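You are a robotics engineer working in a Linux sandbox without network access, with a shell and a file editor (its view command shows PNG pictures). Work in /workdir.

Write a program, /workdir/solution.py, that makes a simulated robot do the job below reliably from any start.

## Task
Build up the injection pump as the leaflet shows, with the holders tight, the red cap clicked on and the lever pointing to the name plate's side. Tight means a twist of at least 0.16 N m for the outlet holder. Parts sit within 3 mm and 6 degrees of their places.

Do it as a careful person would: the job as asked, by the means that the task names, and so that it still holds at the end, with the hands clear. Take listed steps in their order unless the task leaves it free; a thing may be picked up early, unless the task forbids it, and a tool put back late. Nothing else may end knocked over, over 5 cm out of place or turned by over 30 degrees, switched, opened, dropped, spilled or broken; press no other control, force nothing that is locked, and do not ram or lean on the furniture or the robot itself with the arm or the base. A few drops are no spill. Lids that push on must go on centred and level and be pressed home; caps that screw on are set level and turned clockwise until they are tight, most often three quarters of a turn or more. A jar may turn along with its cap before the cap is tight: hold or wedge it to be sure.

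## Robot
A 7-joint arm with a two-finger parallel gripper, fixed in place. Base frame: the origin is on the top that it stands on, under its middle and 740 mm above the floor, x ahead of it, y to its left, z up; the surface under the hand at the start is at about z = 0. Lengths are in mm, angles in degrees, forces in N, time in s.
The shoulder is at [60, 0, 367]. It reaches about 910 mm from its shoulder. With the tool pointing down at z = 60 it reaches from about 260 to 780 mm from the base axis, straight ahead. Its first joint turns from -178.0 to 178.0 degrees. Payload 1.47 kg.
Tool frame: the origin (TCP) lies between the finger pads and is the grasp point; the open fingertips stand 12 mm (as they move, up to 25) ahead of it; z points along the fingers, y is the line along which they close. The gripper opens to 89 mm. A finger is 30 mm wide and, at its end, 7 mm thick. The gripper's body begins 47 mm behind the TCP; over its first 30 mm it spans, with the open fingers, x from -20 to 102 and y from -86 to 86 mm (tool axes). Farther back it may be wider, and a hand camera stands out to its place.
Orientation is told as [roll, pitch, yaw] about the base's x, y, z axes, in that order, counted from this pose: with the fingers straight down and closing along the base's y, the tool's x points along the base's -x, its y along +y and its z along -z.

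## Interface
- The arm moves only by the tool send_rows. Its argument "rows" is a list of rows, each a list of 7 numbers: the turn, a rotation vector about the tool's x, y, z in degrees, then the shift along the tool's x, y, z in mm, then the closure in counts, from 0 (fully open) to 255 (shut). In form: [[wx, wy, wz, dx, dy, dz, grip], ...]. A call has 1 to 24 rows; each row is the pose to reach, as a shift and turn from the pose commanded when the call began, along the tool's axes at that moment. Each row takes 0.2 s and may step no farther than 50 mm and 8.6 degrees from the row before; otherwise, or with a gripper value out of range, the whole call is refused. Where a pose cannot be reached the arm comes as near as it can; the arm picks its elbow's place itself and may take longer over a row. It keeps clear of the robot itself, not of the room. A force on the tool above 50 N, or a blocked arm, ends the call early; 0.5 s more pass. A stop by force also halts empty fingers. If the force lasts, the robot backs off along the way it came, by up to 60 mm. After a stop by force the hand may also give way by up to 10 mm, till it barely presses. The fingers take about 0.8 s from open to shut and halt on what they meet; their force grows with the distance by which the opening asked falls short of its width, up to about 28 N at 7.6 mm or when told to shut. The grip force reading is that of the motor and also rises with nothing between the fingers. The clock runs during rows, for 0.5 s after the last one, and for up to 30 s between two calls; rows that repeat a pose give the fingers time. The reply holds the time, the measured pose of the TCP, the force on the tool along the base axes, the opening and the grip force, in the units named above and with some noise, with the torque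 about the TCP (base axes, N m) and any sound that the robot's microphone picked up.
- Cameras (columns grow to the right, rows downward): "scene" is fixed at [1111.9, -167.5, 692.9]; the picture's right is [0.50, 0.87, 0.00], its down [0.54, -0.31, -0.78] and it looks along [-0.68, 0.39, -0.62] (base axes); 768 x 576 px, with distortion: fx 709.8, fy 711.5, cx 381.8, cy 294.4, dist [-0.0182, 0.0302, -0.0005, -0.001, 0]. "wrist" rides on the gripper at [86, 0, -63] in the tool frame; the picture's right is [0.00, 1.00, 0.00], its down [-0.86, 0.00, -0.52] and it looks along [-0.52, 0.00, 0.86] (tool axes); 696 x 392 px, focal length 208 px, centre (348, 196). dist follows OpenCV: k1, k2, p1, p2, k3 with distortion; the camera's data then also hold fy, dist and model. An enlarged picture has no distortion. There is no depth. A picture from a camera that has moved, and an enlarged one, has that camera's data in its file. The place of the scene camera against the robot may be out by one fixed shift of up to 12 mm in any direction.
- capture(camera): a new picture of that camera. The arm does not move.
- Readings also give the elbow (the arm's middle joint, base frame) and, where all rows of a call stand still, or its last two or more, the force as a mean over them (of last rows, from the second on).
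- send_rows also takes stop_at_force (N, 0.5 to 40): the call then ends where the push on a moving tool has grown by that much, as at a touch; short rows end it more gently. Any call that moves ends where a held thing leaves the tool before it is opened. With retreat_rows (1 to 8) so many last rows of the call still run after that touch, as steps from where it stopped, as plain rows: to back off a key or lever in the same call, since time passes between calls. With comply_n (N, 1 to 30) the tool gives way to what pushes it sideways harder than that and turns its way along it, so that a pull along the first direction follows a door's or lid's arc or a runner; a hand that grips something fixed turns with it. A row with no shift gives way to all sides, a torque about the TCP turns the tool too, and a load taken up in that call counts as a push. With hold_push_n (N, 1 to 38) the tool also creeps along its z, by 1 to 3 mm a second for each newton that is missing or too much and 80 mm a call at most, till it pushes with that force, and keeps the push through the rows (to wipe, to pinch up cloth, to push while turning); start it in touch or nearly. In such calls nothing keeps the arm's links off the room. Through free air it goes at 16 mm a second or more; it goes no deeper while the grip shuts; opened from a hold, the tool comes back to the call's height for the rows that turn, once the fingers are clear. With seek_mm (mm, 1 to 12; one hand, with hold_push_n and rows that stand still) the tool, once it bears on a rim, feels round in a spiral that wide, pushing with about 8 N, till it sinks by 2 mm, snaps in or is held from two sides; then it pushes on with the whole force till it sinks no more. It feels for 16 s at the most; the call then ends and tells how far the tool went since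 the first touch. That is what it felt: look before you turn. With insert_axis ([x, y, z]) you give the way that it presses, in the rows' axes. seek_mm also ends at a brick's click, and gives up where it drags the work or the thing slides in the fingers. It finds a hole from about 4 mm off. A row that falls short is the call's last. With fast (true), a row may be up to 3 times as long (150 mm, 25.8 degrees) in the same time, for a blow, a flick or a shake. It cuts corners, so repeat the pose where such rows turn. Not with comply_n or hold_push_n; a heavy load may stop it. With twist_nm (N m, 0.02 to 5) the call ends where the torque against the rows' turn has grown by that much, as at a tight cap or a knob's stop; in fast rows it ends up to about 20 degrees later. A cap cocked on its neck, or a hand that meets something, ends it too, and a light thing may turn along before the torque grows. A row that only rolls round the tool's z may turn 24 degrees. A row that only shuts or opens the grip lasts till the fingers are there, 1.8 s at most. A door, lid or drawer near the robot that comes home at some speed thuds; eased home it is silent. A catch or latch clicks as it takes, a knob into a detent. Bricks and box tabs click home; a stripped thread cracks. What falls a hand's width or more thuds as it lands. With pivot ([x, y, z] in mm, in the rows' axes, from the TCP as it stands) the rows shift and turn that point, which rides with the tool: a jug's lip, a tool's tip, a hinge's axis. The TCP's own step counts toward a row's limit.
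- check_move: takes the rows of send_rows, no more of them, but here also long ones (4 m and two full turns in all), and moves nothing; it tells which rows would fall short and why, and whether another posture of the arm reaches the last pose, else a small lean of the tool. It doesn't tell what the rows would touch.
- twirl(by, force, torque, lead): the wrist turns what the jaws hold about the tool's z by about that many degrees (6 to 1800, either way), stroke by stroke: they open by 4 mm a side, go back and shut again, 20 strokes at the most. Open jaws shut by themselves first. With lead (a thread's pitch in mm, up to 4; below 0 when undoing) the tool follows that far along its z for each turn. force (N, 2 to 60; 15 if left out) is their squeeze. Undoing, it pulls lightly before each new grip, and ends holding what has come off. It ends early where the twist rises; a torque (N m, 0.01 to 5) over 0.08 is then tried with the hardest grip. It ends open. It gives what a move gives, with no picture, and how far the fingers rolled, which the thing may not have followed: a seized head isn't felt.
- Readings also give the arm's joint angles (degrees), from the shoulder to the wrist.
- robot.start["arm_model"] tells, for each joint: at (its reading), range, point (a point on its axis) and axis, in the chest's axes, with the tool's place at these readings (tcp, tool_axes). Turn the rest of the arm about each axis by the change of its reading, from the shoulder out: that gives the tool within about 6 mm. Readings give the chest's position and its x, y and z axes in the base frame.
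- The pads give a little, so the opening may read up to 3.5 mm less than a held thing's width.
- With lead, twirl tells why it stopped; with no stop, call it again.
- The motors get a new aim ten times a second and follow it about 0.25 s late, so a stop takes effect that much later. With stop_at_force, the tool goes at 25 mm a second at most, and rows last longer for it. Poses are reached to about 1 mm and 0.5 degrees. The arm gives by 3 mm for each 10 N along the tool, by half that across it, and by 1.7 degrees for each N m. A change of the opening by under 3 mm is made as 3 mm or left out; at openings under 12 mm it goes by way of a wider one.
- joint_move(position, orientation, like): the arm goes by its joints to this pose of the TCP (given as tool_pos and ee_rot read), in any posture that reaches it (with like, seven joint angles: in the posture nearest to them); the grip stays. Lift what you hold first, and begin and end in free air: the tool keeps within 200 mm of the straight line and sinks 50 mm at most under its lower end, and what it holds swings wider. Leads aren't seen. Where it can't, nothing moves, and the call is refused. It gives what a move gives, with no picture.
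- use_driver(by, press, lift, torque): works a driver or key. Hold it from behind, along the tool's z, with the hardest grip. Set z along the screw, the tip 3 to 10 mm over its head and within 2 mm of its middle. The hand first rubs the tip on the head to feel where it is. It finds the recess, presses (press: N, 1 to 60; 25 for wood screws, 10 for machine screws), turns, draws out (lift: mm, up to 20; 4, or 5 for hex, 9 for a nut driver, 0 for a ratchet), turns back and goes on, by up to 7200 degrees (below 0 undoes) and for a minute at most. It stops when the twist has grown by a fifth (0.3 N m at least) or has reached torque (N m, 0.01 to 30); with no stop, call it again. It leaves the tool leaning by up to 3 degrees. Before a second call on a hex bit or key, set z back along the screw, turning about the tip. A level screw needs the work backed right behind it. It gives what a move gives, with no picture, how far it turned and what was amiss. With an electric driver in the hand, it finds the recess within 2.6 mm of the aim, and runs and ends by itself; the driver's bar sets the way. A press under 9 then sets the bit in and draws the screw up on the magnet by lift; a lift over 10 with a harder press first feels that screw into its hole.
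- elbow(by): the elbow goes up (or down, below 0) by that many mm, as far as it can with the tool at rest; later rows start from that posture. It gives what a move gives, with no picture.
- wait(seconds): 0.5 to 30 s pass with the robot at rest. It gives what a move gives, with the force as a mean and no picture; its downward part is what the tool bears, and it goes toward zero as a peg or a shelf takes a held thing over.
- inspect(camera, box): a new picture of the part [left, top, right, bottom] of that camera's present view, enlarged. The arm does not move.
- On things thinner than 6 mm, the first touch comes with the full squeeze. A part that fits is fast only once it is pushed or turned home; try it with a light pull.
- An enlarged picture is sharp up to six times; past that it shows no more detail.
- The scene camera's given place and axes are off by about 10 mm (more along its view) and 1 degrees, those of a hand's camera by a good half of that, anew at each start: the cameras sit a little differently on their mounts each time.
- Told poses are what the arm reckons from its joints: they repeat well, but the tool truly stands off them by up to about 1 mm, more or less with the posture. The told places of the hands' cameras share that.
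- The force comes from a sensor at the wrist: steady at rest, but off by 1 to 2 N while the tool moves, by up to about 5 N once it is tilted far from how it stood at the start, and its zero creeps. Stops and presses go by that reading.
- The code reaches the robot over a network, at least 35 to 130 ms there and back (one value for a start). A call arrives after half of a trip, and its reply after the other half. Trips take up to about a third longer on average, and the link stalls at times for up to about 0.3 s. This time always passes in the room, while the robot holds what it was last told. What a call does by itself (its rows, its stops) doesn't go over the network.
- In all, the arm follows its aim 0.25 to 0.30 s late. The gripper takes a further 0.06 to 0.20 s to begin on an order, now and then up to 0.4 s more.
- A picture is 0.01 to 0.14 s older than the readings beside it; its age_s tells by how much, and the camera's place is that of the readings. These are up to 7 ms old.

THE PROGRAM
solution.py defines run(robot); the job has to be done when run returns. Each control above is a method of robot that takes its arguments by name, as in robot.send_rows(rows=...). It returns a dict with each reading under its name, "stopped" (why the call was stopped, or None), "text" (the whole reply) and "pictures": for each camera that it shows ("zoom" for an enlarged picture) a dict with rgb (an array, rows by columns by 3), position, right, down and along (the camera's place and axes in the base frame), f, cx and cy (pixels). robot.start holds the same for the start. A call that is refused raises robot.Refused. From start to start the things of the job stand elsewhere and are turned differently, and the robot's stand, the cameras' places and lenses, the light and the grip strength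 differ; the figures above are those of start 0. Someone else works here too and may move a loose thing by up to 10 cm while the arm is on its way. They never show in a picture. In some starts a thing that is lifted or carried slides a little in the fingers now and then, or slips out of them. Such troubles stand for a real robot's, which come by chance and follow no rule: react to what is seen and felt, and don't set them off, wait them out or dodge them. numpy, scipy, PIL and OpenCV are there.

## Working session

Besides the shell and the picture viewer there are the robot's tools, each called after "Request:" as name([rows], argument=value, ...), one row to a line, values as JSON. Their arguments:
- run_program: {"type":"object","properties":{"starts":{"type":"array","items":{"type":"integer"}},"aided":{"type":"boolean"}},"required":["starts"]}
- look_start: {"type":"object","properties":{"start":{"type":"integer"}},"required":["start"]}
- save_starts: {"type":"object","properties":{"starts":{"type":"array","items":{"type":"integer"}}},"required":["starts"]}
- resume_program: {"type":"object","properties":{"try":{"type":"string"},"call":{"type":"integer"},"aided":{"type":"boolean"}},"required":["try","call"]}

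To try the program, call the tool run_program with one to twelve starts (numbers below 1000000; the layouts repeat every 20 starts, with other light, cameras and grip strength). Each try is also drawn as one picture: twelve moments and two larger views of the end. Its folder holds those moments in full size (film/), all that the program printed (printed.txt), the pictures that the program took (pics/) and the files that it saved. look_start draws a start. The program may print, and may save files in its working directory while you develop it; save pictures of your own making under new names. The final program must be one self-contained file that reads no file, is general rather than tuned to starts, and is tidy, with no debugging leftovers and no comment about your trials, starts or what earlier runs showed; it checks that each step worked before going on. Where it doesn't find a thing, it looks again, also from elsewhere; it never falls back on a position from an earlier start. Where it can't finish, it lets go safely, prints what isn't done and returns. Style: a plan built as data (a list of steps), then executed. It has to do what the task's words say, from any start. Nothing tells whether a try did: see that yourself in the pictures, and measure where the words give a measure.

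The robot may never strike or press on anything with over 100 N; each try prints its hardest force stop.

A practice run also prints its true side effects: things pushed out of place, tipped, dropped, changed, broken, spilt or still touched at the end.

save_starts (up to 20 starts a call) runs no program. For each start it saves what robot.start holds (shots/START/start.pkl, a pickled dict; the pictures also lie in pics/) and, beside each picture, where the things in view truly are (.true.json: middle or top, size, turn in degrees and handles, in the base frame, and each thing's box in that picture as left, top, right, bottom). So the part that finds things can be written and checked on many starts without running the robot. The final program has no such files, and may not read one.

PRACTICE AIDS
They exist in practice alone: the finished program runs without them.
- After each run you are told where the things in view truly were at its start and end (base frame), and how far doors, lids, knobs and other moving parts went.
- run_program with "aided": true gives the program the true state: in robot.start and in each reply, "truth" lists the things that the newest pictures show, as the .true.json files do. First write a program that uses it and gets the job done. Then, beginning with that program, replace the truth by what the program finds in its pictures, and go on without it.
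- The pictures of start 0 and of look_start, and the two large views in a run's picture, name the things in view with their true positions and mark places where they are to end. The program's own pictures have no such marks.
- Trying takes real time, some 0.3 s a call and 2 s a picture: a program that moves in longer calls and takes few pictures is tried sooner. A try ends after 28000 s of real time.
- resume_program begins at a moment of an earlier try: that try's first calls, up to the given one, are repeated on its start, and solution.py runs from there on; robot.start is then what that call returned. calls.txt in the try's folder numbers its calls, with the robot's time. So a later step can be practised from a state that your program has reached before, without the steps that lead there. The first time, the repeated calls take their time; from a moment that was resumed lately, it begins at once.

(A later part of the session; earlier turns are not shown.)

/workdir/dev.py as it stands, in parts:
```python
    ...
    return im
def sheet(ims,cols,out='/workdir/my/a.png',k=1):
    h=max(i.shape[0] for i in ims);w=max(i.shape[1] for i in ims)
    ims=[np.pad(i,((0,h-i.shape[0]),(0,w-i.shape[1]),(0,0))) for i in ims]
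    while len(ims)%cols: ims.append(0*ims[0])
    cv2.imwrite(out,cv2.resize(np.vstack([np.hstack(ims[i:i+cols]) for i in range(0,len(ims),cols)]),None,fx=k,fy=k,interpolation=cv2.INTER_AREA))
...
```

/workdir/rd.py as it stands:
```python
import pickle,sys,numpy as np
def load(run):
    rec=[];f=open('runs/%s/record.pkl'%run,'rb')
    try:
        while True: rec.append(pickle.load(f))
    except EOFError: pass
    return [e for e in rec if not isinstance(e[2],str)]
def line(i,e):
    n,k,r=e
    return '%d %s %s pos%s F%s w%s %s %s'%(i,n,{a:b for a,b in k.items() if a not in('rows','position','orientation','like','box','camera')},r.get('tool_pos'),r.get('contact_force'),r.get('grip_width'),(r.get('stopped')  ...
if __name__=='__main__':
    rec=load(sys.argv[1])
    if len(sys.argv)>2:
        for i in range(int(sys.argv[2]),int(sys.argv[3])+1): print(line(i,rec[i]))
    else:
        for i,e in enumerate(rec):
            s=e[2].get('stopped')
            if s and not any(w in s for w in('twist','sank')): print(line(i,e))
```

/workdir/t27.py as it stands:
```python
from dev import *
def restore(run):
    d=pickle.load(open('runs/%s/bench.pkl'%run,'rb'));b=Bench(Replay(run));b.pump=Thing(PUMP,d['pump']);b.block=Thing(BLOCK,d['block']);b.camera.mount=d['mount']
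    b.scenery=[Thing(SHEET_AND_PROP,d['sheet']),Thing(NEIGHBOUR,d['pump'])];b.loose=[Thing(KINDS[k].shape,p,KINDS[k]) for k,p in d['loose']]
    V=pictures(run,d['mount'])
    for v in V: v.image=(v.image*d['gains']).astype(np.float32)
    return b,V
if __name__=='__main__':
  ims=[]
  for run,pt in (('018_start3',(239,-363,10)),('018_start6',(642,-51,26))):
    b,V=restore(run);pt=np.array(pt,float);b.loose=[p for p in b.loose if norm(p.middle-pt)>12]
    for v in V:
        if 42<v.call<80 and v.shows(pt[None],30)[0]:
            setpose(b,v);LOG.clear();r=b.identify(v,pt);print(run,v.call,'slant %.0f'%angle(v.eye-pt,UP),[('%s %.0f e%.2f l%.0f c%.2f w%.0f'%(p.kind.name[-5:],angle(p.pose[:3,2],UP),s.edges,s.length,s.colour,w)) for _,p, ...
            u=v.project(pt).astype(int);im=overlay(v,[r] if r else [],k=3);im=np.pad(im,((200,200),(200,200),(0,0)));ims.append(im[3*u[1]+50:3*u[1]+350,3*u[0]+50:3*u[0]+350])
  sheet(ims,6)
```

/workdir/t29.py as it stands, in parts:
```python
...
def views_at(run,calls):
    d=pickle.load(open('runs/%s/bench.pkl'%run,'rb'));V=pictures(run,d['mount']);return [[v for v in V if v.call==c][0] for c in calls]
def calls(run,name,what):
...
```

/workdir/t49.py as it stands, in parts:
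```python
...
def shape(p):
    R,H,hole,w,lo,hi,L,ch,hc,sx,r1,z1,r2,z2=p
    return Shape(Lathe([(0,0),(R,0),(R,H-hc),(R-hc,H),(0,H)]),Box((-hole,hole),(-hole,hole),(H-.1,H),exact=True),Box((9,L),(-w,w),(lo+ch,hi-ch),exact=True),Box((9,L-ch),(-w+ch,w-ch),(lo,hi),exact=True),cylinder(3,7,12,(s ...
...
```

Request:
run_program(starts=[300,302,305,308,310,312,313,315,316,317,318,319])

```text
start 300: the program ran to its end; ended at 1319 s after 632 calls; force stops 0; side effects: none; picture: runs/033_start300/film.png
truly, at the start (base frame, mm): pumping element middle [610.0, 71.0, 26.0], turned 35.0 degrees; delivery valve middle [590.0, 325.0, 53.0], turned 0.0 degrees; delivery spring middle [590.0, 275.0, 57.0], turned 0.0 degrees; pumping element middle [754.0, 206.0, 26.0], turned 20.0 degrees; delivery valve middle [640.0, 325.0, 53.0], turned 0.0 degrees; delivery spring middle [640.0, 275.0, 57.0], turned 0.0 degrees; pumping element middle [441.0, 223.0, 26.0], turned -107.0 degrees; delivery valve middle [690.0, 325.0, 53.0], turned 0.0 degrees; delivery spring middle [690.0, 275.0, 57.0], turned 0.0 degrees; dipstick middle [751.0, 393.0, 8.0], turned -147.0 degrees; speed lever middle [194.0, 123.0, 8.0], turned 140.0 degrees; outlet holder middle [407.0, 44.0, 17.0], turned 89.0 degrees; outlet holder middle [311.0, 201.0, 17.0], turned 50.0 degrees; outlet holder middle [518.0, 408.0, 17.0], turned 94.0 degrees; breather cap middle [443.0, 427.0, 10.0], turned -33.0 degrees
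truly, at the end (base frame, mm): dipstick middle [228.0, 325.0, 60.0], turned 124.0 degrees; speed lever middle [468.0, 285.0, 79.0], turned 0.0 degrees; outlet holder middle [282.0, 325.0, 133.0], turned 151.0 degrees; outlet holder middle [340.0, 325.0, 133.0], turned -73.0 degrees; outlet holder middle [398.0, 325.0, 133.0], turned 1.0 degrees; breather cap middle [468.0, 345.0, 81.0], turned -29.0 degrees; pump parts block middle [640.0, 300.0, 27.0], turned 0.0 degrees; leaflet middle [357.0, 597.0, 133.0], turned 3.0 degrees; pump nut middle [55.0, 300.0, 90.0], turned 0.0 degrees
The pump is built up.

start 302: the program ran to its end; ended at 1515 s after 733 calls; force stops 0; side effects: none; picture: runs/033_start302/film.png
truly, at the start (base frame, mm): pumping element middle [639.0, 413.0, 26.0], turned -31.0 degrees; delivery valve middle [620.0, 318.0, 53.0], turned -3.0 degrees; delivery spring middle [618.0, 268.0, 57.0], turned -3.0 degrees; pumping element middle [616.0, 89.0, 26.0], turned -78.0 degrees; delivery valve middle [670.0, 316.0, 53.0], turned -3.0 degrees; delivery spring middle [668.0, 266.0, 57.0], turned -3.0 degrees; pumping element middle [442.0, 433.0, 26.0], turned 47.0 degrees; delivery valve middle [720.0, 313.0, 53.0], turned -3.0 degrees; delivery spring middle [718.0, 263.0, 57.0], turned -3.0 degrees; dipstick middle [763.0, 271.0, 8.0], turned -21.0 degrees; speed lever middle [337.0, 209.0, 8.0], turned -156.0 degrees; outlet holder middle [449.0, 131.0, 17.0], turned -142.0 degrees; outlet holder middle [508.0, 140.0, 17.0], turned 40.0 degrees; outlet holder middle [725.0, 114.0, 17.0], turned 169.0 degrees; breather cap middle [552.0, 229.0, 10.0], turned -147.0 degrees
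truly, at the end (base frame, mm): dipstick middle [278.0, 325.0, 60.0], turned 151.0 degrees; speed lever middle [518.0, 285.0, 79.0], turned 0.0 degrees; outlet holder middle [332.0, 325.0, 133.0], turned -90.0 degrees; outlet holder middle [390.0, 325.0, 133.0], turned -75.0 degrees; outlet holder middle [448.0, 325.0, 133.0], turned -60.0 degrees; breather cap middle [518.0, 345.0, 81.0], turned 110.0 degrees; pump parts block middle [634.0, 293.0, 27.0], turned -4.0 degrees; leaflet middle [445.0, 576.0, 133.0], turned 4.0 degrees; pump nut middle [105.0, 300.0, 90.0], turned 0.0 degrees
pumping element 1: the pump could not be measured
outlet holder 1: the part is not in the hand
The pump is built up.

start 305: the program ran to its end; ended at 1271 s after 605 calls; force stops 1, the hardest at 50 N; side effects: none; picture: runs/033_start305/film.png
truly, at the start (base frame, mm): pumping element middle [806.0, 289.0, 26.0], turned 149.0 degrees; delivery valve middle [640.0, 277.0, 53.0], turned 1.0 degrees; delivery spring middle [641.0, 227.0, 57.0], turned 1.0 degrees; pumping element middle [568.0, -32.0, 26.0], turned -48.0 degrees; delivery valve middle [690.0, 278.0, 53.0], turned 1.0 degrees; delivery spring middle [691.0, 228.0, 57.0], turned 1.0 degrees; pumping element middle [495.0, 175.0, 26.0], turned -179.0 degrees; delivery valve middle [740.0, 279.0, 53.0], turned 1.0 degrees; delivery spring middle [741.0, 229.0, 57.0], turned 1.0 degrees; dipstick middle [471.0, 86.0, 8.0], turned -67.0 degrees; speed lever middle [553.0, 214.0, 8.0], turned -39.0 degrees; outlet holder middle [419.0, 105.0, 17.0], turned -68.0 degrees; outlet holder middle [478.0, 46.0, 17.0], turned 168.0 degrees; outlet holder middle [458.0, 354.0, 17.0],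 turned 124.0 degrees; breather cap middle [619.0, 95.0, 10.0], turned 38.0 degrees; pump parts block middle [691.0, 253.0, 27.0], turned 1.0 degrees
truly, at the end (base frame, mm): dipstick middle [278.0, 275.0, 60.0], turned 49.0 degrees; speed lever middle [518.0, 235.0, 79.0], turned 0.0 degrees; outlet holder middle [390.0, 275.0, 133.0], turned -74.0 degrees; outlet holder middle [332.0, 275.0, 133.0], turned -81.0 degrees; outlet holder middle [448.0, 275.0, 133.0], turned -60.0 degrees; breather cap middle [518.0, 295.0, 81.0], turned 50.0 degrees; leaflet middle [510.0, 500.0, 133.0], turned 0.0 degrees; pump parts block middle [691.0, 253.0, 27.0], turned 1.0 degrees; pump nut middle [105.0, 250.0, 90.0], turned 0.0 degrees
delivery spring 2: the arm was stopped on its way: the held thing left the tool; the commanded pose is now the measured one
The pump is built up.

start 308: the program ran to its end; ended at 1145 s after 568 calls; force stops 0; side effects: none; picture: runs/033_start308/film.png
truly, at the start (base frame, mm): pumping element middle [531.0, 327.0, 26.0], turned 155.0 degrees; delivery valve middle [590.0, 275.0, 53.0], turned 0.0 degrees; delivery spring middle [590.0, 225.0, 57.0], turned 0.0 degrees; pumping element middle [727.0, 390.0, 26.0], turned 35.0 degrees; delivery valve middle [640.0, 275.0, 53.0], turned 0.0 degrees; delivery spring middle [640.0, 225.0, 57.0], turned 0.0 degrees; pumping element middle [719.0, 85.0, 26.0], turned -130.0 degrees; delivery valve middle [690.0, 275.0, 53.0], turned 0.0 degrees; delivery spring middle [690.0, 225.0, 57.0], turned 0.0 degrees; dipstick middle [576.0, 151.0, 40.0], turned 54.0 degrees; speed lever middle [521.0, 121.0, 8.0], turned 9.0 degrees; outlet holder middle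 [396.0, 156.0, 17.0], turned -17.0 degrees; outlet holder middle [298.0, 193.0, 17.0], turned -110.0 degrees; outlet holder middle [403.0, 12.0, 17.0], turned -135.0 degrees; breather cap middle [332.0, 78.0, 10.0], turned 101.0 degrees; leaflet middle [384.0, 475.0, 133.0], turned 1.0 degrees
truly, at the end (base frame, mm): dipstick middle [228.0, 275.0, 60.0], turned -156.0 degrees; speed lever middle [468.0, 235.0, 79.0], turned 0.0 degrees; outlet holder middle [282.0, 275.0, 133.0], turned -86.0 degrees; outlet holder middle [398.0, 275.0, 133.0], turned -72.0 degrees; outlet holder middle [340.0, 275.0, 133.0], turned -74.0 degrees; breather cap middle [468.0, 295.0, 81.0], turned -157.0 degrees; leaflet middle [384.0, 475.0, 133.0], turned 1.0 degrees; pump parts block middle [640.0, 250.0, 27.0], turned 0.0 degrees; pump nut middle [55.0, 250.0, 90.0], turned 0.0 degrees
The pump is built up.

start 310: the program ran to its end; ended at 1581 s after 823 calls; force stops 0; side effects: none; picture: runs/033_start310/film.png
truly, at the start (base frame, mm): pumping element middle [254.0, 525.0, 26.0], turned -142.0 degrees; delivery valve middle [219.0, 669.0, 53.0], turned 49.0 degrees; delivery spring middle [257.0, 637.0, 57.0], turned 49.0 degrees; pumping element middle [305.0, 346.0, 26.0], turned -101.0 degrees; delivery valve middle [252.0, 707.0, 53.0], turned 49.0 degrees; delivery spring middle [290.0, 675.0, 57.0], turned 49.0 degrees; pumping element middle [141.0, 650.0, 26.0], turned -157.0 degrees; delivery valve middle [285.0, 745.0, 53.0], turned 49.0 degrees; delivery spring middle [322.0, 713.0, 57.0], turned 49.0 degrees; dipstick middle [362.0, 732.0, 8.0], turned 58.0 degrees; speed lever middle [221.0, 430.0, 8.0], turned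 -50.0 degrees; outlet holder middle [72.0, 366.0, 17.0], turned 64.0 degrees; outlet holder middle [179.0, 305.0, 17.0], turned 110.0 degrees; outlet holder middle [431.0, 526.0, 17.0], turned 39.0 degrees; breather cap middle [-127.0, 326.0, 10.0], turned 150.0 degrees; leaflet middle [-120.0, 685.0, 133.0], turned 54.0 degrees
truly, at the end (base frame, mm): dipstick middle [-69.0, 391.0, 60.0], turned 104.0 degrees; speed lever middle [129.0, 533.0, 79.0], turned 45.0 degrees; outlet holder middle [-30.0, 429.0, 133.0], turned -38.0 degrees; outlet holder middle [11.0, 470.0, 133.0], turned -30.0 degrees; outlet holder middle [52.0, 511.0, 133.0], turned 32.0 degrees; breather cap middle [87.0, 575.0, 81.0], turned 33.0 degrees; pump parts block middle [246.0, 664.0, 27.0], turned 48.0 degrees; leaflet middle [-120.0, 685.0, 133.0], turned 54.0 degrees; pump nut middle [-173.0, 251.0, 90.0], turned 45.0 degrees
dipstick: no dipstick is to be seen
The pump is built up.

start 312: the program ran to its end; ended at 1270 s after 611 calls; force stops 0; side effects: none; picture: runs/033_start312/film.png
truly, at the start (base frame, mm): pumping element middle [701.0, 344.0, 26.0], turned -11.0 degrees; delivery valve middle [540.0, 325.0, 53.0], turned 0.0 degrees; delivery spring middle [540.0, 275.0, 57.0], turned 0.0 degrees; pumping element middle [403.0, 172.0, 26.0], turned -121.0 degrees; delivery valve middle [590.0, 325.0, 53.0], turned 0.0 degrees; delivery spring middle [590.0, 275.0, 57.0], turned 0.0 degrees; pumping element middle [622.0, 119.0, 26.0], turned -130.0 degrees; delivery valve middle [640.0, 325.0, 53.0], turned 0.0 degrees; delivery spring middle [640.0, 275.0, 57.0], turned 0.0 degrees; dipstick middle [696.0, 398.0, 8.0], turned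 33.0 degrees; speed lever middle [475.0, 193.0, 8.0], turned -5.0 degrees; outlet holder middle [180.0, 92.0, 17.0], turned -49.0 degrees; outlet holder middle [306.0, 112.0, 17.0], turned -31.0 degrees; outlet holder middle [250.0, 201.0, 17.0], turned -155.0 degrees; breather cap middle [478.0, 372.0, 10.0], turned 128.0 degrees
truly, at the end (base frame, mm): dipstick middle [178.0, 325.0, 60.0], turned -43.0 degrees; speed lever middle [418.0, 285.0, 79.0], turned 0.0 degrees; outlet holder middle [348.0, 325.0, 133.0], turned -13.0 degrees; outlet holder middle [232.0, 325.0, 133.0], turned -81.0 degrees; outlet holder middle [290.0, 325.0, 133.0], turned -73.0 degrees; breather cap middle [418.0, 345.0, 81.0], turned -172.0 degrees; pump parts block middle [590.0, 300.0, 27.0], turned 0.0 degrees; leaflet middle [315.0, 558.0, 133.0], turned 3.0 degrees
The pump is built up.

start 313: the program ran to its end; ended at 1598 s after 1023 calls; force stops 0; side effects: none; picture: runs/033_start313/film.png
truly, at the start (base frame, mm): pumping element middle [388.0, 46.0, 26.0], turned -118.0 degrees; delivery valve middle [540.0, 275.0, 53.0], turned 0.0 degrees; delivery spring middle [540.0, 225.0, 57.0], turned 0.0 degrees; pumping element middle [488.0, 310.0, 26.0], turned 167.0 degrees; delivery valve middle [590.0, 275.0, 53.0], turned 0.0 degrees; delivery spring middle [590.0, 225.0, 57.0], turned 0.0 degrees; pumping element middle [646.0, 460.0, 26.0], turned -46.0 degrees; delivery valve middle [640.0, 275.0, 53.0], turned 0.0 degrees; delivery spring middle [640.0, 225.0, 57.0], turned 0.0 degrees; dipstick middle [709.0, 329.0, 8.0], turned -176.0 degrees; speed lever middle [309.0, 94.0, 8.0], turned 174.0 degrees; outlet holder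 middle [408.0, 148.0, 17.0], turned -153.0 degrees; outlet holder middle [239.0, 91.0, 17.0], turned -85.0 degrees; outlet holder middle [562.0, 78.0, 17.0], turned -162.0 degrees; breather cap middle [353.0, 351.0, 10.0], turned 177.0 degrees; pump parts block middle [590.0, 250.0, 27.0], turned 0.0 degrees
truly, at the end (base frame, mm): pumping element middle [232.0, 275.0, 95.0], turned -71.0 degrees; delivery valve middle [232.0, 275.0, 128.0], turned 28.0 degrees; delivery spring middle [540.0, 225.0, 57.0], turned 0.0 degrees; pumping element middle [290.0, 275.0, 95.0], turned -175.0 degrees; delivery valve middle [551.0, 362.0, 11.0], turned 159.0 degrees; delivery spring middle [590.0, 225.0, 57.0], turned 0.0 degrees; pumping element middle [348.0, 275.0, 95.0], turned 72.0 degrees; delivery valve middle [290.0, 275.0, 128.0], turned 58.0 degrees; delivery spring middle [640.0, 225.0, 57.0], turned 0.0 degrees; dipstick middle [709.0, 329.0, 8.0], turned -176.0 degrees; speed lever middle [309.0, 94.0, 8.0], turned 174.0 degrees; outlet holder middle [408.0, 148.0, 17.0], turned -153.0 degrees; outlet holder middle [239.0, 91.0, 17.0], turned -85.0 degrees; outlet holder middle [562.0, 78.0, 17.0], turned -162.0 degrees; breather cap middle [353.0, 351.0, 10.0], turned 177.0 degrees; pump parts block middle [590.0, 250.0, 27.0], turned 0.0 degrees
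delivery valve 2: the arm was stopped on its way: the held thing left the tool; the commanded pose is now the measured one
delivery valve 3: no delivery valve is to be seen
delivery valve 3: no delivery valve is to be seen
delivery valve 3: no delivery valve is to be seen
delivery valve 3: no delivery valve is to be seen
delivery valve 3: the delivery valve cannot be gripped where it is
delivery valve 3: the delivery valve cannot be gripped where it is
Not done: delivery valve 3, delivery spring 1, delivery spring 2, delivery spring 3, outlet holder 1, outlet holder 2, outlet holder 3, lever, red cap, dipstick.

start 315: the program ran to its end; ended at 2153 s after 1429 calls; force stops 0; side effects: fip dipstick on the floor; picture: runs/033_start315/film.png
truly, at the start (base frame, mm): pumping element middle [242.0, -451.0, 26.0], turned -126.0 degrees; delivery valve middle [325.0, -590.0, 53.0], turned -90.0 degrees; delivery spring middle [275.0, -590.0, 57.0], turned -90.0 degrees; pumping element middle [288.0, -531.0, 26.0], turned -100.0 degrees; delivery valve middle [325.0, -640.0, 53.0], turned -90.0 degrees; delivery spring middle [275.0, -640.0, 57.0], turned -90.0 degrees; pumping element middle [471.0, -722.0, 26.0], turned 85.0 degrees; delivery valve middle [325.0, -690.0, 53.0], turned -90.0 degrees; delivery spring middle [275.0, -690.0, 57.0], turned -90.0 degrees; dipstick middle [161.0, -701.0, 8.0], turned -115.0 degrees; speed lever middle [162.0, -629.0, 8.0], turned 5.0 degrees; outlet holder middle [224.0, -241.0, 17.0], turned -138.0 degrees; outlet holder middle [152.0, -249.0, 17.0], turned 36.0 degrees; outlet holder middle [169.0, -393.0, 17.0], turned 133.0 degrees; breather cap middle [110.0, -562.0, 10.0], turned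 7.0 degrees; pump nut middle [300.0, -55.0, 90.0], turned -90.0 degrees
truly, at the end (base frame, mm): speed lever middle [286.0, -467.0, 79.0], turned -91.0 degrees; outlet holder middle [325.0, -340.0, 133.0], turned -161.0 degrees; outlet holder middle [325.0, -398.0, 133.0], turned -118.0 degrees; outlet holder middle [325.0, -282.0, 133.0], turned 167.0 degrees; breather cap middle [345.0, -468.0, 81.0], turned 148.0 degrees; leaflet middle [549.0, -449.0, 133.0], turned -86.0 degrees; pump parts block middle [300.0, -640.0, 27.0], turned -90.0 degrees; alternator middle [872.0, -425.0, 197.0], turned 110.0 degrees
outlet holder 3: the arm was stopped on its way: the held thing left the tool; the commanded pose is now the measured one
dipstick: no dipstick is to be seen
dipstick: no dipstick is to be seen
dipstick: no dipstick is to be seen
dipstick: no dipstick is to be seen
dipstick: no dipstick is to be seen
dipstick: no dipstick is to be seen
Not done: dipstick.

start 316: the program ran to its end; ended at 1288 s after 612 calls; force stops 0; side effects: none; picture: runs/033_start316/film.png
truly, at the start (base frame, mm): pumping element middle [698.0, 313.0, 26.0], turned 73.0 degrees; delivery valve middle [540.0, 325.0, 53.0], turned 0.0 degrees; delivery spring middle [540.0, 275.0, 57.0], turned 0.0 degrees; pumping element middle [502.0, 426.0, 26.0], turned 154.0 degrees; delivery valve middle [590.0, 325.0, 53.0], turned 0.0 degrees; delivery spring middle [590.0, 275.0, 57.0], turned 0.0 degrees; pumping element middle [294.0, 415.0, 26.0], turned 167.0 degrees; delivery valve middle [640.0, 325.0, 53.0], turned 0.0 degrees; delivery spring middle [640.0, 275.0, 57.0], turned 0.0 degrees; dipstick middle [656.0, 456.0, 8.0], turned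 -124.0 degrees; speed lever middle [434.0, 92.0, 8.0], turned -82.0 degrees; outlet holder middle [242.0, 72.0, 17.0], turned -27.0 degrees; outlet holder middle [303.0, 194.0, 17.0], turned 117.0 degrees; outlet holder middle [516.0, 45.0, 17.0], turned 179.0 degrees; breather cap middle [378.0, 215.0, 10.0], turned -34.0 degrees; pump parts block middle [590.0, 300.0, 27.0], turned 0.0 degrees
truly, at the end (base frame, mm): dipstick middle [178.0, 325.0, 60.0], turned 74.0 degrees; speed lever middle [418.0, 285.0, 79.0], turned 1.0 degrees; outlet holder middle [348.0, 325.0, 133.0], turned -58.0 degrees; outlet holder middle [290.0, 325.0, 133.0], turned -74.0 degrees; outlet holder middle [232.0, 325.0, 133.0], turned -81.0 degrees; breather cap middle [418.0, 345.0, 81.0], turned 129.0 degrees; pump parts block middle [590.0, 300.0, 27.0], turned 0.0 degrees; leaflet middle [374.0, 588.0, 133.0], turned -3.0 degrees; pump nut middle [5.0, 300.0, 90.0], turned 0.0 degrees
The pump is built up.

start 317: the program ran to its end; ended at 1251 s after 596 calls; force stops 0; side effects: none; picture: runs/033_start317/film.png
truly, at the start (base frame, mm): pumping element middle [622.0, 150.0, 26.0], turned 159.0 degrees; delivery valve middle [590.0, 325.0, 53.0], turned 0.0 degrees; delivery spring middle [590.0, 275.0, 57.0], turned 0.0 degrees; pumping element middle [700.0, 498.0, 26.0], turned -159.0 degrees; delivery valve middle [640.0, 325.0, 53.0], turned 0.0 degrees; delivery spring middle [640.0, 275.0, 57.0], turned 0.0 degrees; pumping element middle [611.0, 47.0, 26.0], turned -34.0 degrees; delivery valve middle [690.0, 325.0, 53.0], turned 0.0 degrees; delivery spring middle [690.0, 275.0, 57.0], turned 0.0 degrees; dipstick middle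 [769.0, 259.0, 8.0], turned -109.0 degrees; speed lever middle [321.0, 52.0, 8.0], turned -113.0 degrees; outlet holder middle [415.0, 192.0, 17.0], turned -147.0 degrees; outlet holder middle [520.0, 183.0, 17.0], turned 55.0 degrees; outlet holder middle [177.0, 224.0, 17.0], turned 13.0 degrees; breather cap middle [235.0, 168.0, 10.0], turned -88.0 degrees; pump parts block middle [640.0, 300.0, 27.0], turned 0.0 degrees
truly, at the end (base frame, mm): dipstick middle [228.0, 325.0, 60.0], turned 75.0 degrees; speed lever middle [468.0, 285.0, 79.0], turned 1.0 degrees; outlet holder middle [282.0, 325.0, 133.0], turned -81.0 degrees; outlet holder middle [340.0, 325.0, 133.0], turned -73.0 degrees; outlet holder middle [398.0, 325.0, 133.0], turned -53.0 degrees; breather cap middle [468.0, 345.0, 81.0], turned 4.0 degrees; pump parts block middle [640.0, 300.0, 27.0], turned 0.0 degrees; leaflet middle [349.0, 552.0, 133.0], turned 5.0 degrees; pump nut middle [55.0, 300.0, 90.0], turned 0.0 degrees
The pump is built up.

start 318: the program ran to its end; ended at 1239 s after 595 calls; force stops 0; side effects: none; picture: runs/033_start318/film.png
truly, at the start (base frame, mm): pumping element middle [462.0, 335.0, 26.0], turned 151.0 degrees; delivery valve middle [525.0, 291.0, 53.0], turned 1.0 degrees; delivery spring middle [526.0, 241.0, 57.0], turned 1.0 degrees; pumping element middle [389.0, 341.0, 26.0], turned 63.0 degrees; delivery valve middle [575.0, 292.0, 53.0], turned 1.0 degrees; delivery spring middle [576.0, 242.0, 57.0], turned 1.0 degrees; pumping element middle [674.0, 101.0, 26.0], turned -108.0 degrees; delivery valve middle [625.0, 293.0, 53.0], turned 1.0 degrees; delivery spring middle [626.0, 243.0, 57.0], turned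 1.0 degrees; dipstick middle [445.0, 64.0, 8.0], turned 48.0 degrees; speed lever middle [563.0, 89.0, 8.0], turned -50.0 degrees; outlet holder middle [192.0, 94.0, 17.0], turned 179.0 degrees; outlet holder middle [318.0, 128.0, 17.0], turned -36.0 degrees; outlet holder middle [342.0, 72.0, 17.0], turned -59.0 degrees; breather cap middle [413.0, 143.0, 10.0], turned 85.0 degrees
truly, at the end (base frame, mm): dipstick middle [178.0, 275.0, 60.0], turned 50.0 degrees; speed lever middle [418.0, 235.0, 79.0], turned 0.0 degrees; outlet holder middle [348.0, 275.0, 133.0], turned -75.0 degrees; outlet holder middle [290.0, 275.0, 133.0], turned -69.0 degrees; outlet holder middle [232.0, 275.0, 133.0], turned 90.0 degrees; breather cap middle [418.0, 295.0, 81.0], turned 97.0 degrees; pump parts block middle [576.0, 266.0, 27.0], turned 1.0 degrees; leaflet middle [310.0, 506.0, 133.0], turned 7.0 degrees; pump nut middle [5.0, 250.0, 90.0], turned 0.0 degrees
The pump is built up.

start 319: the program ran to its end; ended at 1452 s after 675 calls; force stops 0; side effects: none; picture: runs/033_start319/film.png
truly, at the start (base frame, mm): pumping element middle [334.0, 458.0, 26.0], turned 57.0 degrees; delivery valve middle [178.0, 673.0, 53.0], turned 41.0 degrees; delivery spring middle [210.0, 635.0, 57.0], turned 41.0 degrees; pumping element middle [361.0, 585.0, 26.0], turned 109.0 degrees; delivery valve middle [216.0, 705.0, 53.0], turned 41.0 degrees; delivery spring middle [248.0, 668.0, 57.0], turned 41.0 degrees; pumping element middle [293.0, 791.0, 26.0], turned -144.0 degrees; delivery valve middle [254.0, 738.0, 53.0], turned 41.0 degrees; delivery spring middle [286.0, 700.0, 57.0], turned 41.0 degrees; dipstick middle [61.0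, 331.0, 9.0], turned -17.0 degrees; speed lever middle [126.0, 389.0, 8.0], turned 22.0 degrees; outlet holder middle [145.0, 590.0, 17.0], turned -30.0 degrees; outlet holder middle [4.0, 282.0, 17.0], turned 28.0 degrees; outlet holder middle [18.0, 587.0, 17.0], turned 30.0 degrees; breather cap middle [175.0, 427.0, 10.0], turned -2.0 degrees
truly, at the end (base frame, mm): dipstick middle [-69.0, 391.0, 60.0], turned 18.0 degrees; speed lever middle [129.0, 533.0, 79.0], turned 45.0 degrees; outlet holder middle [52.0, 511.0, 133.0], turned 17.0 degrees; outlet holder middle [-30.0, 429.0, 133.0], turned 138.0 degrees; outlet holder middle [11.0, 470.0, 133.0], turned -27.0 degrees; breather cap middle [87.0, 575.0, 81.0], turned -32.0 degrees; pump parts block middle [232.0, 686.0, 27.0], turned 41.0 degrees; leaflet middle [-108.0, 723.0, 133.0], turned 48.0 degrees; pump nut middle [-173.0, 251.0, 90.0], turned 45.0 degrees
delivery spring 2: the part is not in the hand
The pump is built up.
```

```bash
cd /workdir; echo 305; python rd.py 033_start305 | grep -i "limit\|left the" | cut -c1-260; grep -A14 "drag " runs/033_start305/log.txt | cut -c1-200; echo 315; grep -B14 -A12 "held thing left" runs/033_start315/log.txt | cut -c1-170
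```

```text
305
280 send_rows {} pos[692.1, 228.8, 92.7] F[-0.3, 0.5, 0.2] w16.3 stopped in row 4: the force on the tool passed its limit at 50 N (the readings are from after the stop); the c 
281 joint_move {} pos[691.9, 228.3, 92.7] F[0.1, 0.3, 0.1] w0.0 the held thing left the tool; the commanded pose is now the measured one 
 424 drag 14 [110.   2.   0.] [473.32 359.5   57.02] [ 0.1  -0.18 -0.98]
 434 dragged [112.18   4.5   -1.12] [-5.4, 0.7, 10.7] None
 443 examine outlet holder [558. 360.  16.] 96 -> ('outlet holder', '96', array([0.4, 0.3, 0.1]))
 443 take outlet holder [559. 360.  16.] direct cost 7.7 tilt 6/90 w34
 447 measure 0.84 [ 0.16  0.31 -0.27  0.11 -0.25  0.01]
 453 grip 33.6 33.7 [-0.37  0.01  0.25 -0.01  0.05 -0.06]
 454 bring 3.0 tilt 90 [   2.   49.    1.  102.   66.  102. -153.]
 460 load [0.85 0.85] [-1.78 -0.16 -0.35  0.17  2.31  0.  ]
 461 pump 0.50 [ 0.29 -0.34 -0.23 -0.01  0.01  0.06]
 463 lower  [0.41 0.24 0.57] [0.7, 2.5, -2.4]
 467 pump 0.32 [ 0.09 -0.15 -0.59 -0.   -0.    0.03]
 468 seated 0.82 [ 0.41  0.1  -1.62  0.08  0.34 -0.  ] e 0.67 c 0.85 slant 27
 475 pump 0.76 [ 0.34  0.24  0.52  0.01 -0.01  0.01]
 481 twirl None 1210.0 7 [-0.1, -0.1, 0.01]
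 482 twirl the twist at the wrist rose to the torque asked for 253.0 4 [-0.07, 0.0, 0.0]
315
 394 pump 0.51 [ 0.09  0.27  0.1  -0.   -0.04  0.01]
 397 lower  [0.18 0.03 0.29] [0.8, -0.3, -1.4]
 401 pump 0.34 [ 0.06  0.31  0.21 -0.   -0.04  0.01]
 402 seated 0.87 [ 0.1  -0.08 -1.13  0.01  0.09 -0.  ] e 0.59 c 0.81 slant 70
 409 pump 0.67 [-0.57 -0.04 -0.55 -0.   -0.    0.08]
 417 twirl None 1020.0 7 [0.03, 0.07, -0.01]
 418 twirl the twist at the wrist rose to the torque asked for 348.0 4 [0.01, 0.07, -0.01]
 422 pump 0.54 [-0.02  0.35  0.05  0.   -0.02  0.03]
 423 seated 0.77 [ 0.07  0.34 -7.67  0.28 -0.07  0.  ] e 0.54 c 0.80 slant 24
 423 == outlet holder 3 t=896
 423 take outlet holder [ 152. -249.   16.] direct cost 7.2 tilt 22/75 w34
 429 measure 0.88 [ 0.3   0.02  0.11  0.01 -0.52  0.  ]
 433 grip 33.6 33.6 [ 0.3  -0.21  0.39 -0.03 -0.17 -0.07]
 434 bring 2.7 tilt 75 [ -84.   39.   -2.  106.   62.   93. -149.]
 437 TROUBLE the arm was stopped on its way: the held thing left the tool; the commanded pose is now the measured one
 445 examine lever [ 172. -630.    8.] 0 -> ('lever', '0', array([0.1, 0.6, 0. ]))
 449 leaflet 0.96
 453 block 1.42 0.74
 453 refused [-73.  20.  -1.  92.   9.  56. -34.] [ -98.  -40.   -9.  143.    1.   89. -149.]
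 454 refused [-86. -10.  -5. 118.   5.  72. -92.] [ -98.  -40.   -9.  143.    1.   89. -149.]
 455 refused [ -92.  -25.   -7.  131.    3.   80. -120.] [ -98.  -40.   -9.  143.    1.   89. -149.]
 456 refused [ -95.  -33.   -8.  137.    2.   84. -135.] [ -98.  -40.   -9.  143.    1.   89. -149.]
 457 refused [ -96.  -37.   -9.  140.    2.   87. -142.] [ -98.  -40.   -9.  143.    1.   89. -149.]
 460 refused [ -96.  -40.  -10.  143.    0.   89. -148.] [ -71.  -40.    1.  145.   13.   81. -118.]
 460 refused [ -96.  -40.  -10.  143.    0.   89. -148.] [ -83.  -40.   -5.  144.    7.   85. -133.]
 460 refused [ -96.  -40.  -10.  143.    0.   89. -148.] [ -90.  -40.   -7.  144.    4.   87. -141.]
 461 refused [ -90.  -40.   -7.  144.    4.   87. -141.] [ -83.  -40.   -5.  144.    7.   85. -133.]
```

```bash
cd /workdir && echo 313; grep -B4 -A60 "held thing left" runs/033_start313/log.txt | grep -v "pump 0\|seated" | cut -c1-150 | head -50; echo 302; head -24 runs/033_start302/log.txt | cut -c1-100 | tr '\n' ';'; echo; echo 310; grep -A22 "== dipstick" runs/033_start310/log.txt | cut -c1-150 | head -30
```

```text
313
 197 take delivery valve [591. 275.  53.] direct cost 4.0 tilt 0/0 w23
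 201 measure 0.86 [ 0.06 -0.04  0.09  0.1   0.21  0.  ]
 210 grip 23 22.8 [-0.02  0.14 -0.25  0.1  -0.1   0.23]
 211 bring 1.0 tilt 0 [ 50.  -6.  -0. 151.  -0.  35.  35.]
 212 TROUBLE the arm was stopped on its way: the held thing left the tool; the commanded pose is now the measured one
 250 leaflet 0.96
 254 block 1.40 0.91
 293 examine dipstick [711. 330.   8.] 94 -> ('dipstick', '93', array([-1.3,  0.3,  0. ]))
 296 examine outlet holder [562.  79.  16.] 96 -> ('outlet holder', '97', array([ 0.4, -0.9,  0.1]))
 299 examine outlet holder [408. 149.  16.] 96 -> ('outlet holder', '97', array([-0.2, -0.5,  0. ]))
 302 examine red cap [354. 353.  10.] 0 -> ('red cap', '0', array([-0.1, -0.7, -0.1]))
 305 examine lever [309.  96.   8.] 0 -> ('lever', '0', array([ 0.4, -2.1,  0. ]))
 308 examine outlet holder [239.  93.  16.] 96 -> ('outlet holder', '97', array([ 0.3, -1.1, -0.1]))
 391 examine pumping element [432. 330.  26.] 0 -> None
 391 == delivery valve 2 t=594
 391 take delivery valve [641. 275.  53.] direct cost 4.0 tilt 0/0 w23
 395 measure 0.89 [ 0.05 -0.31  0.1  -0.3  -0.09  2.  ]
 398 grip 23 22.8 [-0.48  0.04 -0.07  0.28  0.28  0.03]
 399 bring 1.1 tilt 0 [  50.   -6.    0.  151.   -0.   35. -115.]
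 402 load [0.76 0.76] [ 0.3  -0.54 -0.26 -0.23 -0.19 -0.  ]
 408 lower  [ 0.26 -0.42  0.02] [0.3, -0.4, -0.5]
 413 == delivery valve 3 t=627
 413 TROUBLE no delivery valve is to be seen
 450 leaflet 0.95
 454 block 1.40 0.84
 493 examine dipstick [711. 330.   8.] 94 -> ('dipstick', '93', array([-0.8,  0.1, -0. ]))
302
  11 pump 0.51;  18 pump 0.56;  24 pump 0.54;  30 pump 0.45;  36 pump 0.44;  42 pump 0.46;  48 pump 0.50;  54 pump 0.52;  60 pump 0.43;  66 pump 0.57;  66 TROUBLE the pump could not be measured;  76 pump 0.74;  83 pump 0.69;  88 pump 0.62;  94 pump 0.59;  99 pump 0.65; 104 pump 0.75; 108 leaflet 0.96; 112 block 1.38 0.72; 151 examine dipstick [763. 270.   8.] 94 -> ('dipstick', '94', array([-0.6,  0.5, -0. ])); 154 examine pumping element [639. 413.  26.] 0 -> ('pumping element', '0', array([-0.8, -0.5, -0.1]; 157 examine pumping element [615.  89.  26.] 0 -> ('pumping element', '0', array([-0.2, -0.8, -0.1]; 160 examine outlet holder [724. 113.  16.] 96 -> ('outlet holder', '97', array([ 0.8, -0. , -0.1])); 163 examine outlet holder [508. 140.  16.] 96 -> ('outlet holder', '97', array([ 0. , -0.2, -0.1]));
310
 598 == dipstick t=1217
 598 TROUBLE no dipstick is to be seen
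 602 pump 0.84 [-0.03  0.06 -0.7   0.02  0.03 -0.07]
 603 seated 0.11 [-0.05  0.03 -2.88  0.04 -0.03 -0.  ] e 0.06 c 0.04 slant 30
 606 pump 0.85 [ 0.01  0.25 -0.64  0.01  0.02  0.03]
 607 seated 0.84 [-0.11  0.15 -6.52  0.32  0.15 -0.  ] e 0.67 c 0.87 slant 30
 610 pump 0.80 [-0.08  0.15 -0.52  0.01 -0.    0.02]
 611 seated 0.82 [-0.03  0.26 -6.82  0.22  0.02  0.  ] e 0.62 c 0.84 slant 30
 614 pump 0.78 [-0.04  0.81 -0.54  0.02 -0.    0.04]
 615 seated 0.80 [-0.05  0.23 -6.81  0.3   0.1   0.  ] e 0.65 c 0.85 slant 30
 618 pump 0.70 [-0.02  0.86 -0.31  0.01  0.    0.03]
 619 seated 0.89 [-0.17 -0.25  0.9   0.06  1.22  0.44] e 0.74 c 0.88 slant 30
 622 pump 0.75 [-0.16  0.92 -0.5   0.01  0.01  0.02]
 623 seated 0.95 [ 0.07  0.5   0.41  0.34 -0.01 -0.  ] e 0.95 c 0.82 slant 30
 632 leaflet 0.97
 636 block 1.42 0.70
 673 == dipstick t=1300
 673 drag 0 [-29. -33.   0.] [330.68 756.36  55.55] [ 0.23  0.41 -0.88]
 682 dragged [-25.58 -30.06   6.25] [5.1, 3.9, 4.7] None
 689 leaflet 0.96
 693 block 1.41 0.64
 733 examine dipstick [363. 732.   8.] 93 -> ('dipstick', '94', array([-1. ,  0.3, -0. ]))
 733 take dipstick [362. 732.   8.] RELAY cost 6.9 tilt 25/93 w64
 737 measure 0.82 [-0.38  0.22  0.32  0.07  0.16  0.  ]
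 743 grip 64.4 63.9 [-0.06 -0.08  0.34 -0.29  0.34 -0.07]
 744 bring 1.0 tilt 10 [ 69.  20.  -1. 138.  22.  13. -45.]
 747 load [0.73 0.73] [ 0.43 -0.51 -0.02 -0.08 -0.05  0.01]
 749 lower  [0.05 0.17 0.39] [1.0, -0.1, 0.2]
 751 take dipstick [237. 413.   8.] direct cost 7.9 tilt 64/30 w13
 756 measure 0.32 [-0.33  0.63  0.22 -3.63 -0.92 -0.24]
```

```bash
cd /workdir && python rd.py 033_start305 272 283 | cut -c1-200; grep -A8 "== delivery spring 2" runs/033_start305/log.txt | head -8| cut -c1-150; echo 315; python rd.py 033_start315 434 446 | cut -c1-200; python rd.py 033_start315 | grep -v "changed by" | cut -c1-220 | head; sed -n '/TROUBLE the arm was/,/== lever/p' runs/033_start315/log.txt | grep -v refused | cut -c1-150 | head -40; grep -m3 "dipstick" runs/033_start315/log.txt | cut -c1-150
```

```text
272 joint_move {} pos[688.7, 230.0, 147.4] F[0.5, 0.6, -0.1] w26.6  
273 wait {'seconds': 0.5} pos[688.7, 229.9, 147.3] F[0.0, 0.6, -0.1] w26.6  
274 inspect {} posNone FNone wNone  
275 send_rows {'stop_at_force': 10} pos[691.5, 228.3, 85.2] F[0.8, 0.5, -0.2] w26.6  
276 send_rows {} pos[690.6, 229.3, 85.1] F[0.0, 0.7, 0.2] w26.6  
277 send_rows {'stop_at_force': 10} pos[689.9, 229.1, 77.6] F[0.5, 0.7, 0.2] w26.6  
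278 send_rows {} pos[690.2, 228.8, 77.1] F[0.2, 0.2, -0.2] w26.6  
279 send_rows {} pos[690.1, 228.8, 77.1] F[0.3, 0.8, -0.1] w15.9  
280 send_rows {} pos[692.1, 228.8, 92.7] F[-0.3, 0.5, 0.2] w16.3 stopped in row 4: the force on the tool passed its limit at 50 N (the readings are from after the stop); the c 
281 joint_move {} pos[691.9, 228.3, 92.7] F[0.1, 0.3, 0.1] w0.0 the held thing left the tool; the commanded pose is now the measured one 
282 send_rows {} pos[692.0, 228.7, 92.9] F[0.4, 0.2, 0.6] w8.1  
283 send_rows {} pos[691.7, 229.1, 142.9] F[0.7, 0.6, -0.2] w8.1  
 270 == delivery spring 2 t=421
 270 take delivery spring [689. 229.  57.] direct cost 2.9 tilt 0/0 w16
 274 measure 0.89 [ 1.24  0.04  0.11  0.05 -0.56  2.  ]
 279 grip 15.6 15.9 [-0.21  0.4  -0.23 -0.17 -0.01 -0.09]
 280 bring 1.2 tilt 0 [  40.    4.    0.  136.   -0.   40. -139.]
 281 TROUBLE the arm was stopped on its way: the held thing left the tool; the commanded pose is now the measured one
 286 == delivery spring 2 t=445
 286 take delivery spring [689. 229.  57.] direct cost 2.9 tilt 0/0 w16
315
434 send_rows {} pos[142.6, -255.1, 105.8] F[0.6, -0.1, -1.6] w33.6  
435 joint_move {} pos[142.5, -255.2, 106.1] F[0.7, -0.3, -1.6] w33.6  
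436 joint_move {} pos[-68.6, -549.0, 136.1] F[0.9, -0.2, -1.4] w33.6  
437 joint_move {} pos[59.4, -556.7, 157.2] F[3.1, -1.0, 0.6] w0.0 the held thing left the tool; the commanded pose is now the measured one thud, thud
438 send_rows {} pos[52.2, -556.0, 155.7] F[0.9, 0.0, 1.1] w8.1  thud, thud, thud
439 send_rows {} pos[35.9, -536.1, 198.9] F[1.0, -0.3, 0.9] w8.1  
440 joint_move {} pos[9.0, -508.7, 344.3] F[0.8, 0.2, 0.7] w8.1  
441 wait {'seconds': 0.5} pos[9.0, -508.9, 343.9] F[0.7, 0.0, 0.6] w8.1  
442 inspect {} posNone FNone wNone  
443 joint_move {} pos[84.1, -561.2, 157.4] F[0.8, -0.2, 0.6] w8.1  
444 wait {'seconds': 0.5} pos[83.9, -561.4, 157.7] F[0.8, -0.1, 0.8] w8.1  
445 inspect {} posNone FNone wNone  
446 joint_move {} pos[83.6, -561.4, 311.2] F[1.2, -0.5, 1.0] w8.1  
437 joint_move {} pos[59.4, -556.7, 157.2] F[3.1, -1.0, 0.6] w0.0 the held thing left the tool; the commanded pose is now the measured one thud, thud
 437 TROUBLE the arm was stopped on its way: the held thing left the tool; the commanded pose is now the measured one
 445 examine lever [ 172. -630.    8.] 0 -> ('lever', '0', array([0.1, 0.6, 0. ]))
 449 leaflet 0.96
 453 block 1.42 0.74
 499 examine outlet holder [  61. -755.   16.] 97 -> ('outlet holder', '97', array([ 0. , -0.4,  0.1]))
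 502 examine lever [ 172. -630.    8.] 0 -> ('lever', '0', array([-0.2,  0.4,  0. ]))
 505 examine red cap [ 110. -561.   10.] 0 -> ('red cap', '0', array([ 0.3,  0. , -0.1]))
 585 == outlet holder 3 t=1117
 585 take outlet holder [  61. -755.   16.] direct cost 6.3 tilt 37/60 w34
 589 measure 0.76 [ 0.46  0.01  0.24 -0.02 -0.09 -0.  ]
 595 grip 33.6 33.6 [-0.43  0.03  0.09 -0.05 -0.04  0.07]
 596 bring 1.9 tilt 60 [-77.  46.  -0.  83.  37. 100.  33.]
 600 load [0.55 0.55] [-0.41  0.08  0.    0.12  4.26 -0.05]
 601 pump 0.60 [-0.2   0.07  0.56  0.   -0.01  0.  ]
 603 lower  [0.48 0.41 0.21] [0.5, 0.2, -1.5]
 607 pump 0.30 [ 0.41  0.28  0.06 -0.   -0.   -0.02]
 608 seated 0.94 [-1.    0.9  -1.09  0.9   1.34 -0.01] e 0.54 c 0.88 slant 64
 614 pump 0.73 [-0.1   0.06 -0.29 -0.   -0.   -0.02]
 617 twirl None 1030.0 7 [0.03, 0.1, -0.01]
 618 twirl the twist at the wrist rose to the torque asked for 392.0 5 [0.03, 0.05, -0.02]
 622 pump 0.56 [-0.39  0.13  0.16  0.   -0.   -0.01]
 623 seated 0.70 [ 0.25  0.09 -7.11  0.06  0.17 -0.  ] e 0.52 c 0.85 slant 25
 623 == lever t=1290
  87 examine dipstick [ 162. -701.    8.] 94 -> ('dipstick', '94', array([-0.7,  0. , -0.1]))
 698 == dipstick t=1408
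 698 TROUBLE no dipstick is to be seen
```

```bash
cd /workdir && grep "examine delivery\|TROUBLE\|drag" runs/033_start313/log.txt | cut -c1-150; ls runs/033_start313/state*; cat t29.py | head -40; python - <<'E'
from rd import *
import cv2
r=load('033_start313');P=np.array([551,362,11.]);ims=[];out=[]
for i,e in enumerate(r):
    if e[0]=='inspect' and i>212:
        p=e[2]['pictures']['zoom'];R=np.array([p['right'],p['down'],p['along']]);l=R@(P-p['position']);u=p['f']*l[:2]/l[2]+(p['cx'],p['cy'])
        im=cv2.imdecode(p['rgb'],1)[...,::-1];h,w=im.shape[:2];s=int(p['f']/l[2]*60)
        if l[2]>0 and 10<u[0]<w-10 and 10<u[1]<h-10 and (i<400 or i>840) and len(ims)<18:
            c=cv2.getRectSubPix(np.ascontiguousarray(im),(2*s,2*s),tuple(map(float,u)));c=cv2.resize(c,(200,200));cv2.putText(c,str(i),(3,15),0,.5,(0,255,255),1);ims.append(c)
while len(ims)%6: ims.append(0*ims[0])
cv2.imwrite('my/a.png',np.vstack([np.hstack(ims[i:i+6]) for i in range(0,len(ims),6)]))
E
```

```text
 212 TROUBLE the arm was stopped on its way: the held thing left the tool; the commanded pose is now the measured one
 413 TROUBLE no delivery valve is to be seen
 588 TROUBLE no delivery valve is to be seen
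 733 TROUBLE no delivery valve is to be seen
 878 TROUBLE no delivery valve is to be seen
1020 TROUBLE the delivery valve cannot be gripped where it is
1023 TROUBLE the delivery valve cannot be gripped where it is
runs/033_start313/state1020.pkl
runs/033_start313/state1023.pkl
runs/033_start313/state104.pkl
runs/033_start313/state123.pkl
runs/033_start313/state145.pkl
runs/033_start313/state170.pkl
runs/033_start313/state197.pkl
runs/033_start313/state391.pkl
runs/033_start313/state413.pkl
runs/033_start313/state588.pkl
runs/033_start313/state733.pkl
runs/033_start313/state878.pkl
from t27 import *
def views_at(run,calls):
    d=pickle.load(open('runs/%s/bench.pkl'%run,'rb'));V=pictures(run,d['mount']);return [[v for v in V if v.call==c][0] for c in calls]
def calls(run,name,what):
    out=[];on=False
    for l in open('runs/%s/log.txt'%run):
        w=l.split()
        if w[1]=='take': on=name in l
        if on and w[1]==what: out.append(int(w[0]))
    return out
if __name__=='__main__':
  ims=[]
  for run,name,what in (('020_start9','lever','measure'),('020_start9','lever','load'),('020_start17','lever','load'),('020_start9','lever','seated'),('020_start16','spring','load'),('020_start11','spring','load')):
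    v,=views_at(run,calls(run,name,what)[:1]);ims.append((255*(v.image[...,::-1].clip(0,255)/255)**.6).astype(np.uint8))
  sheet(ims,3,k=.9)
```

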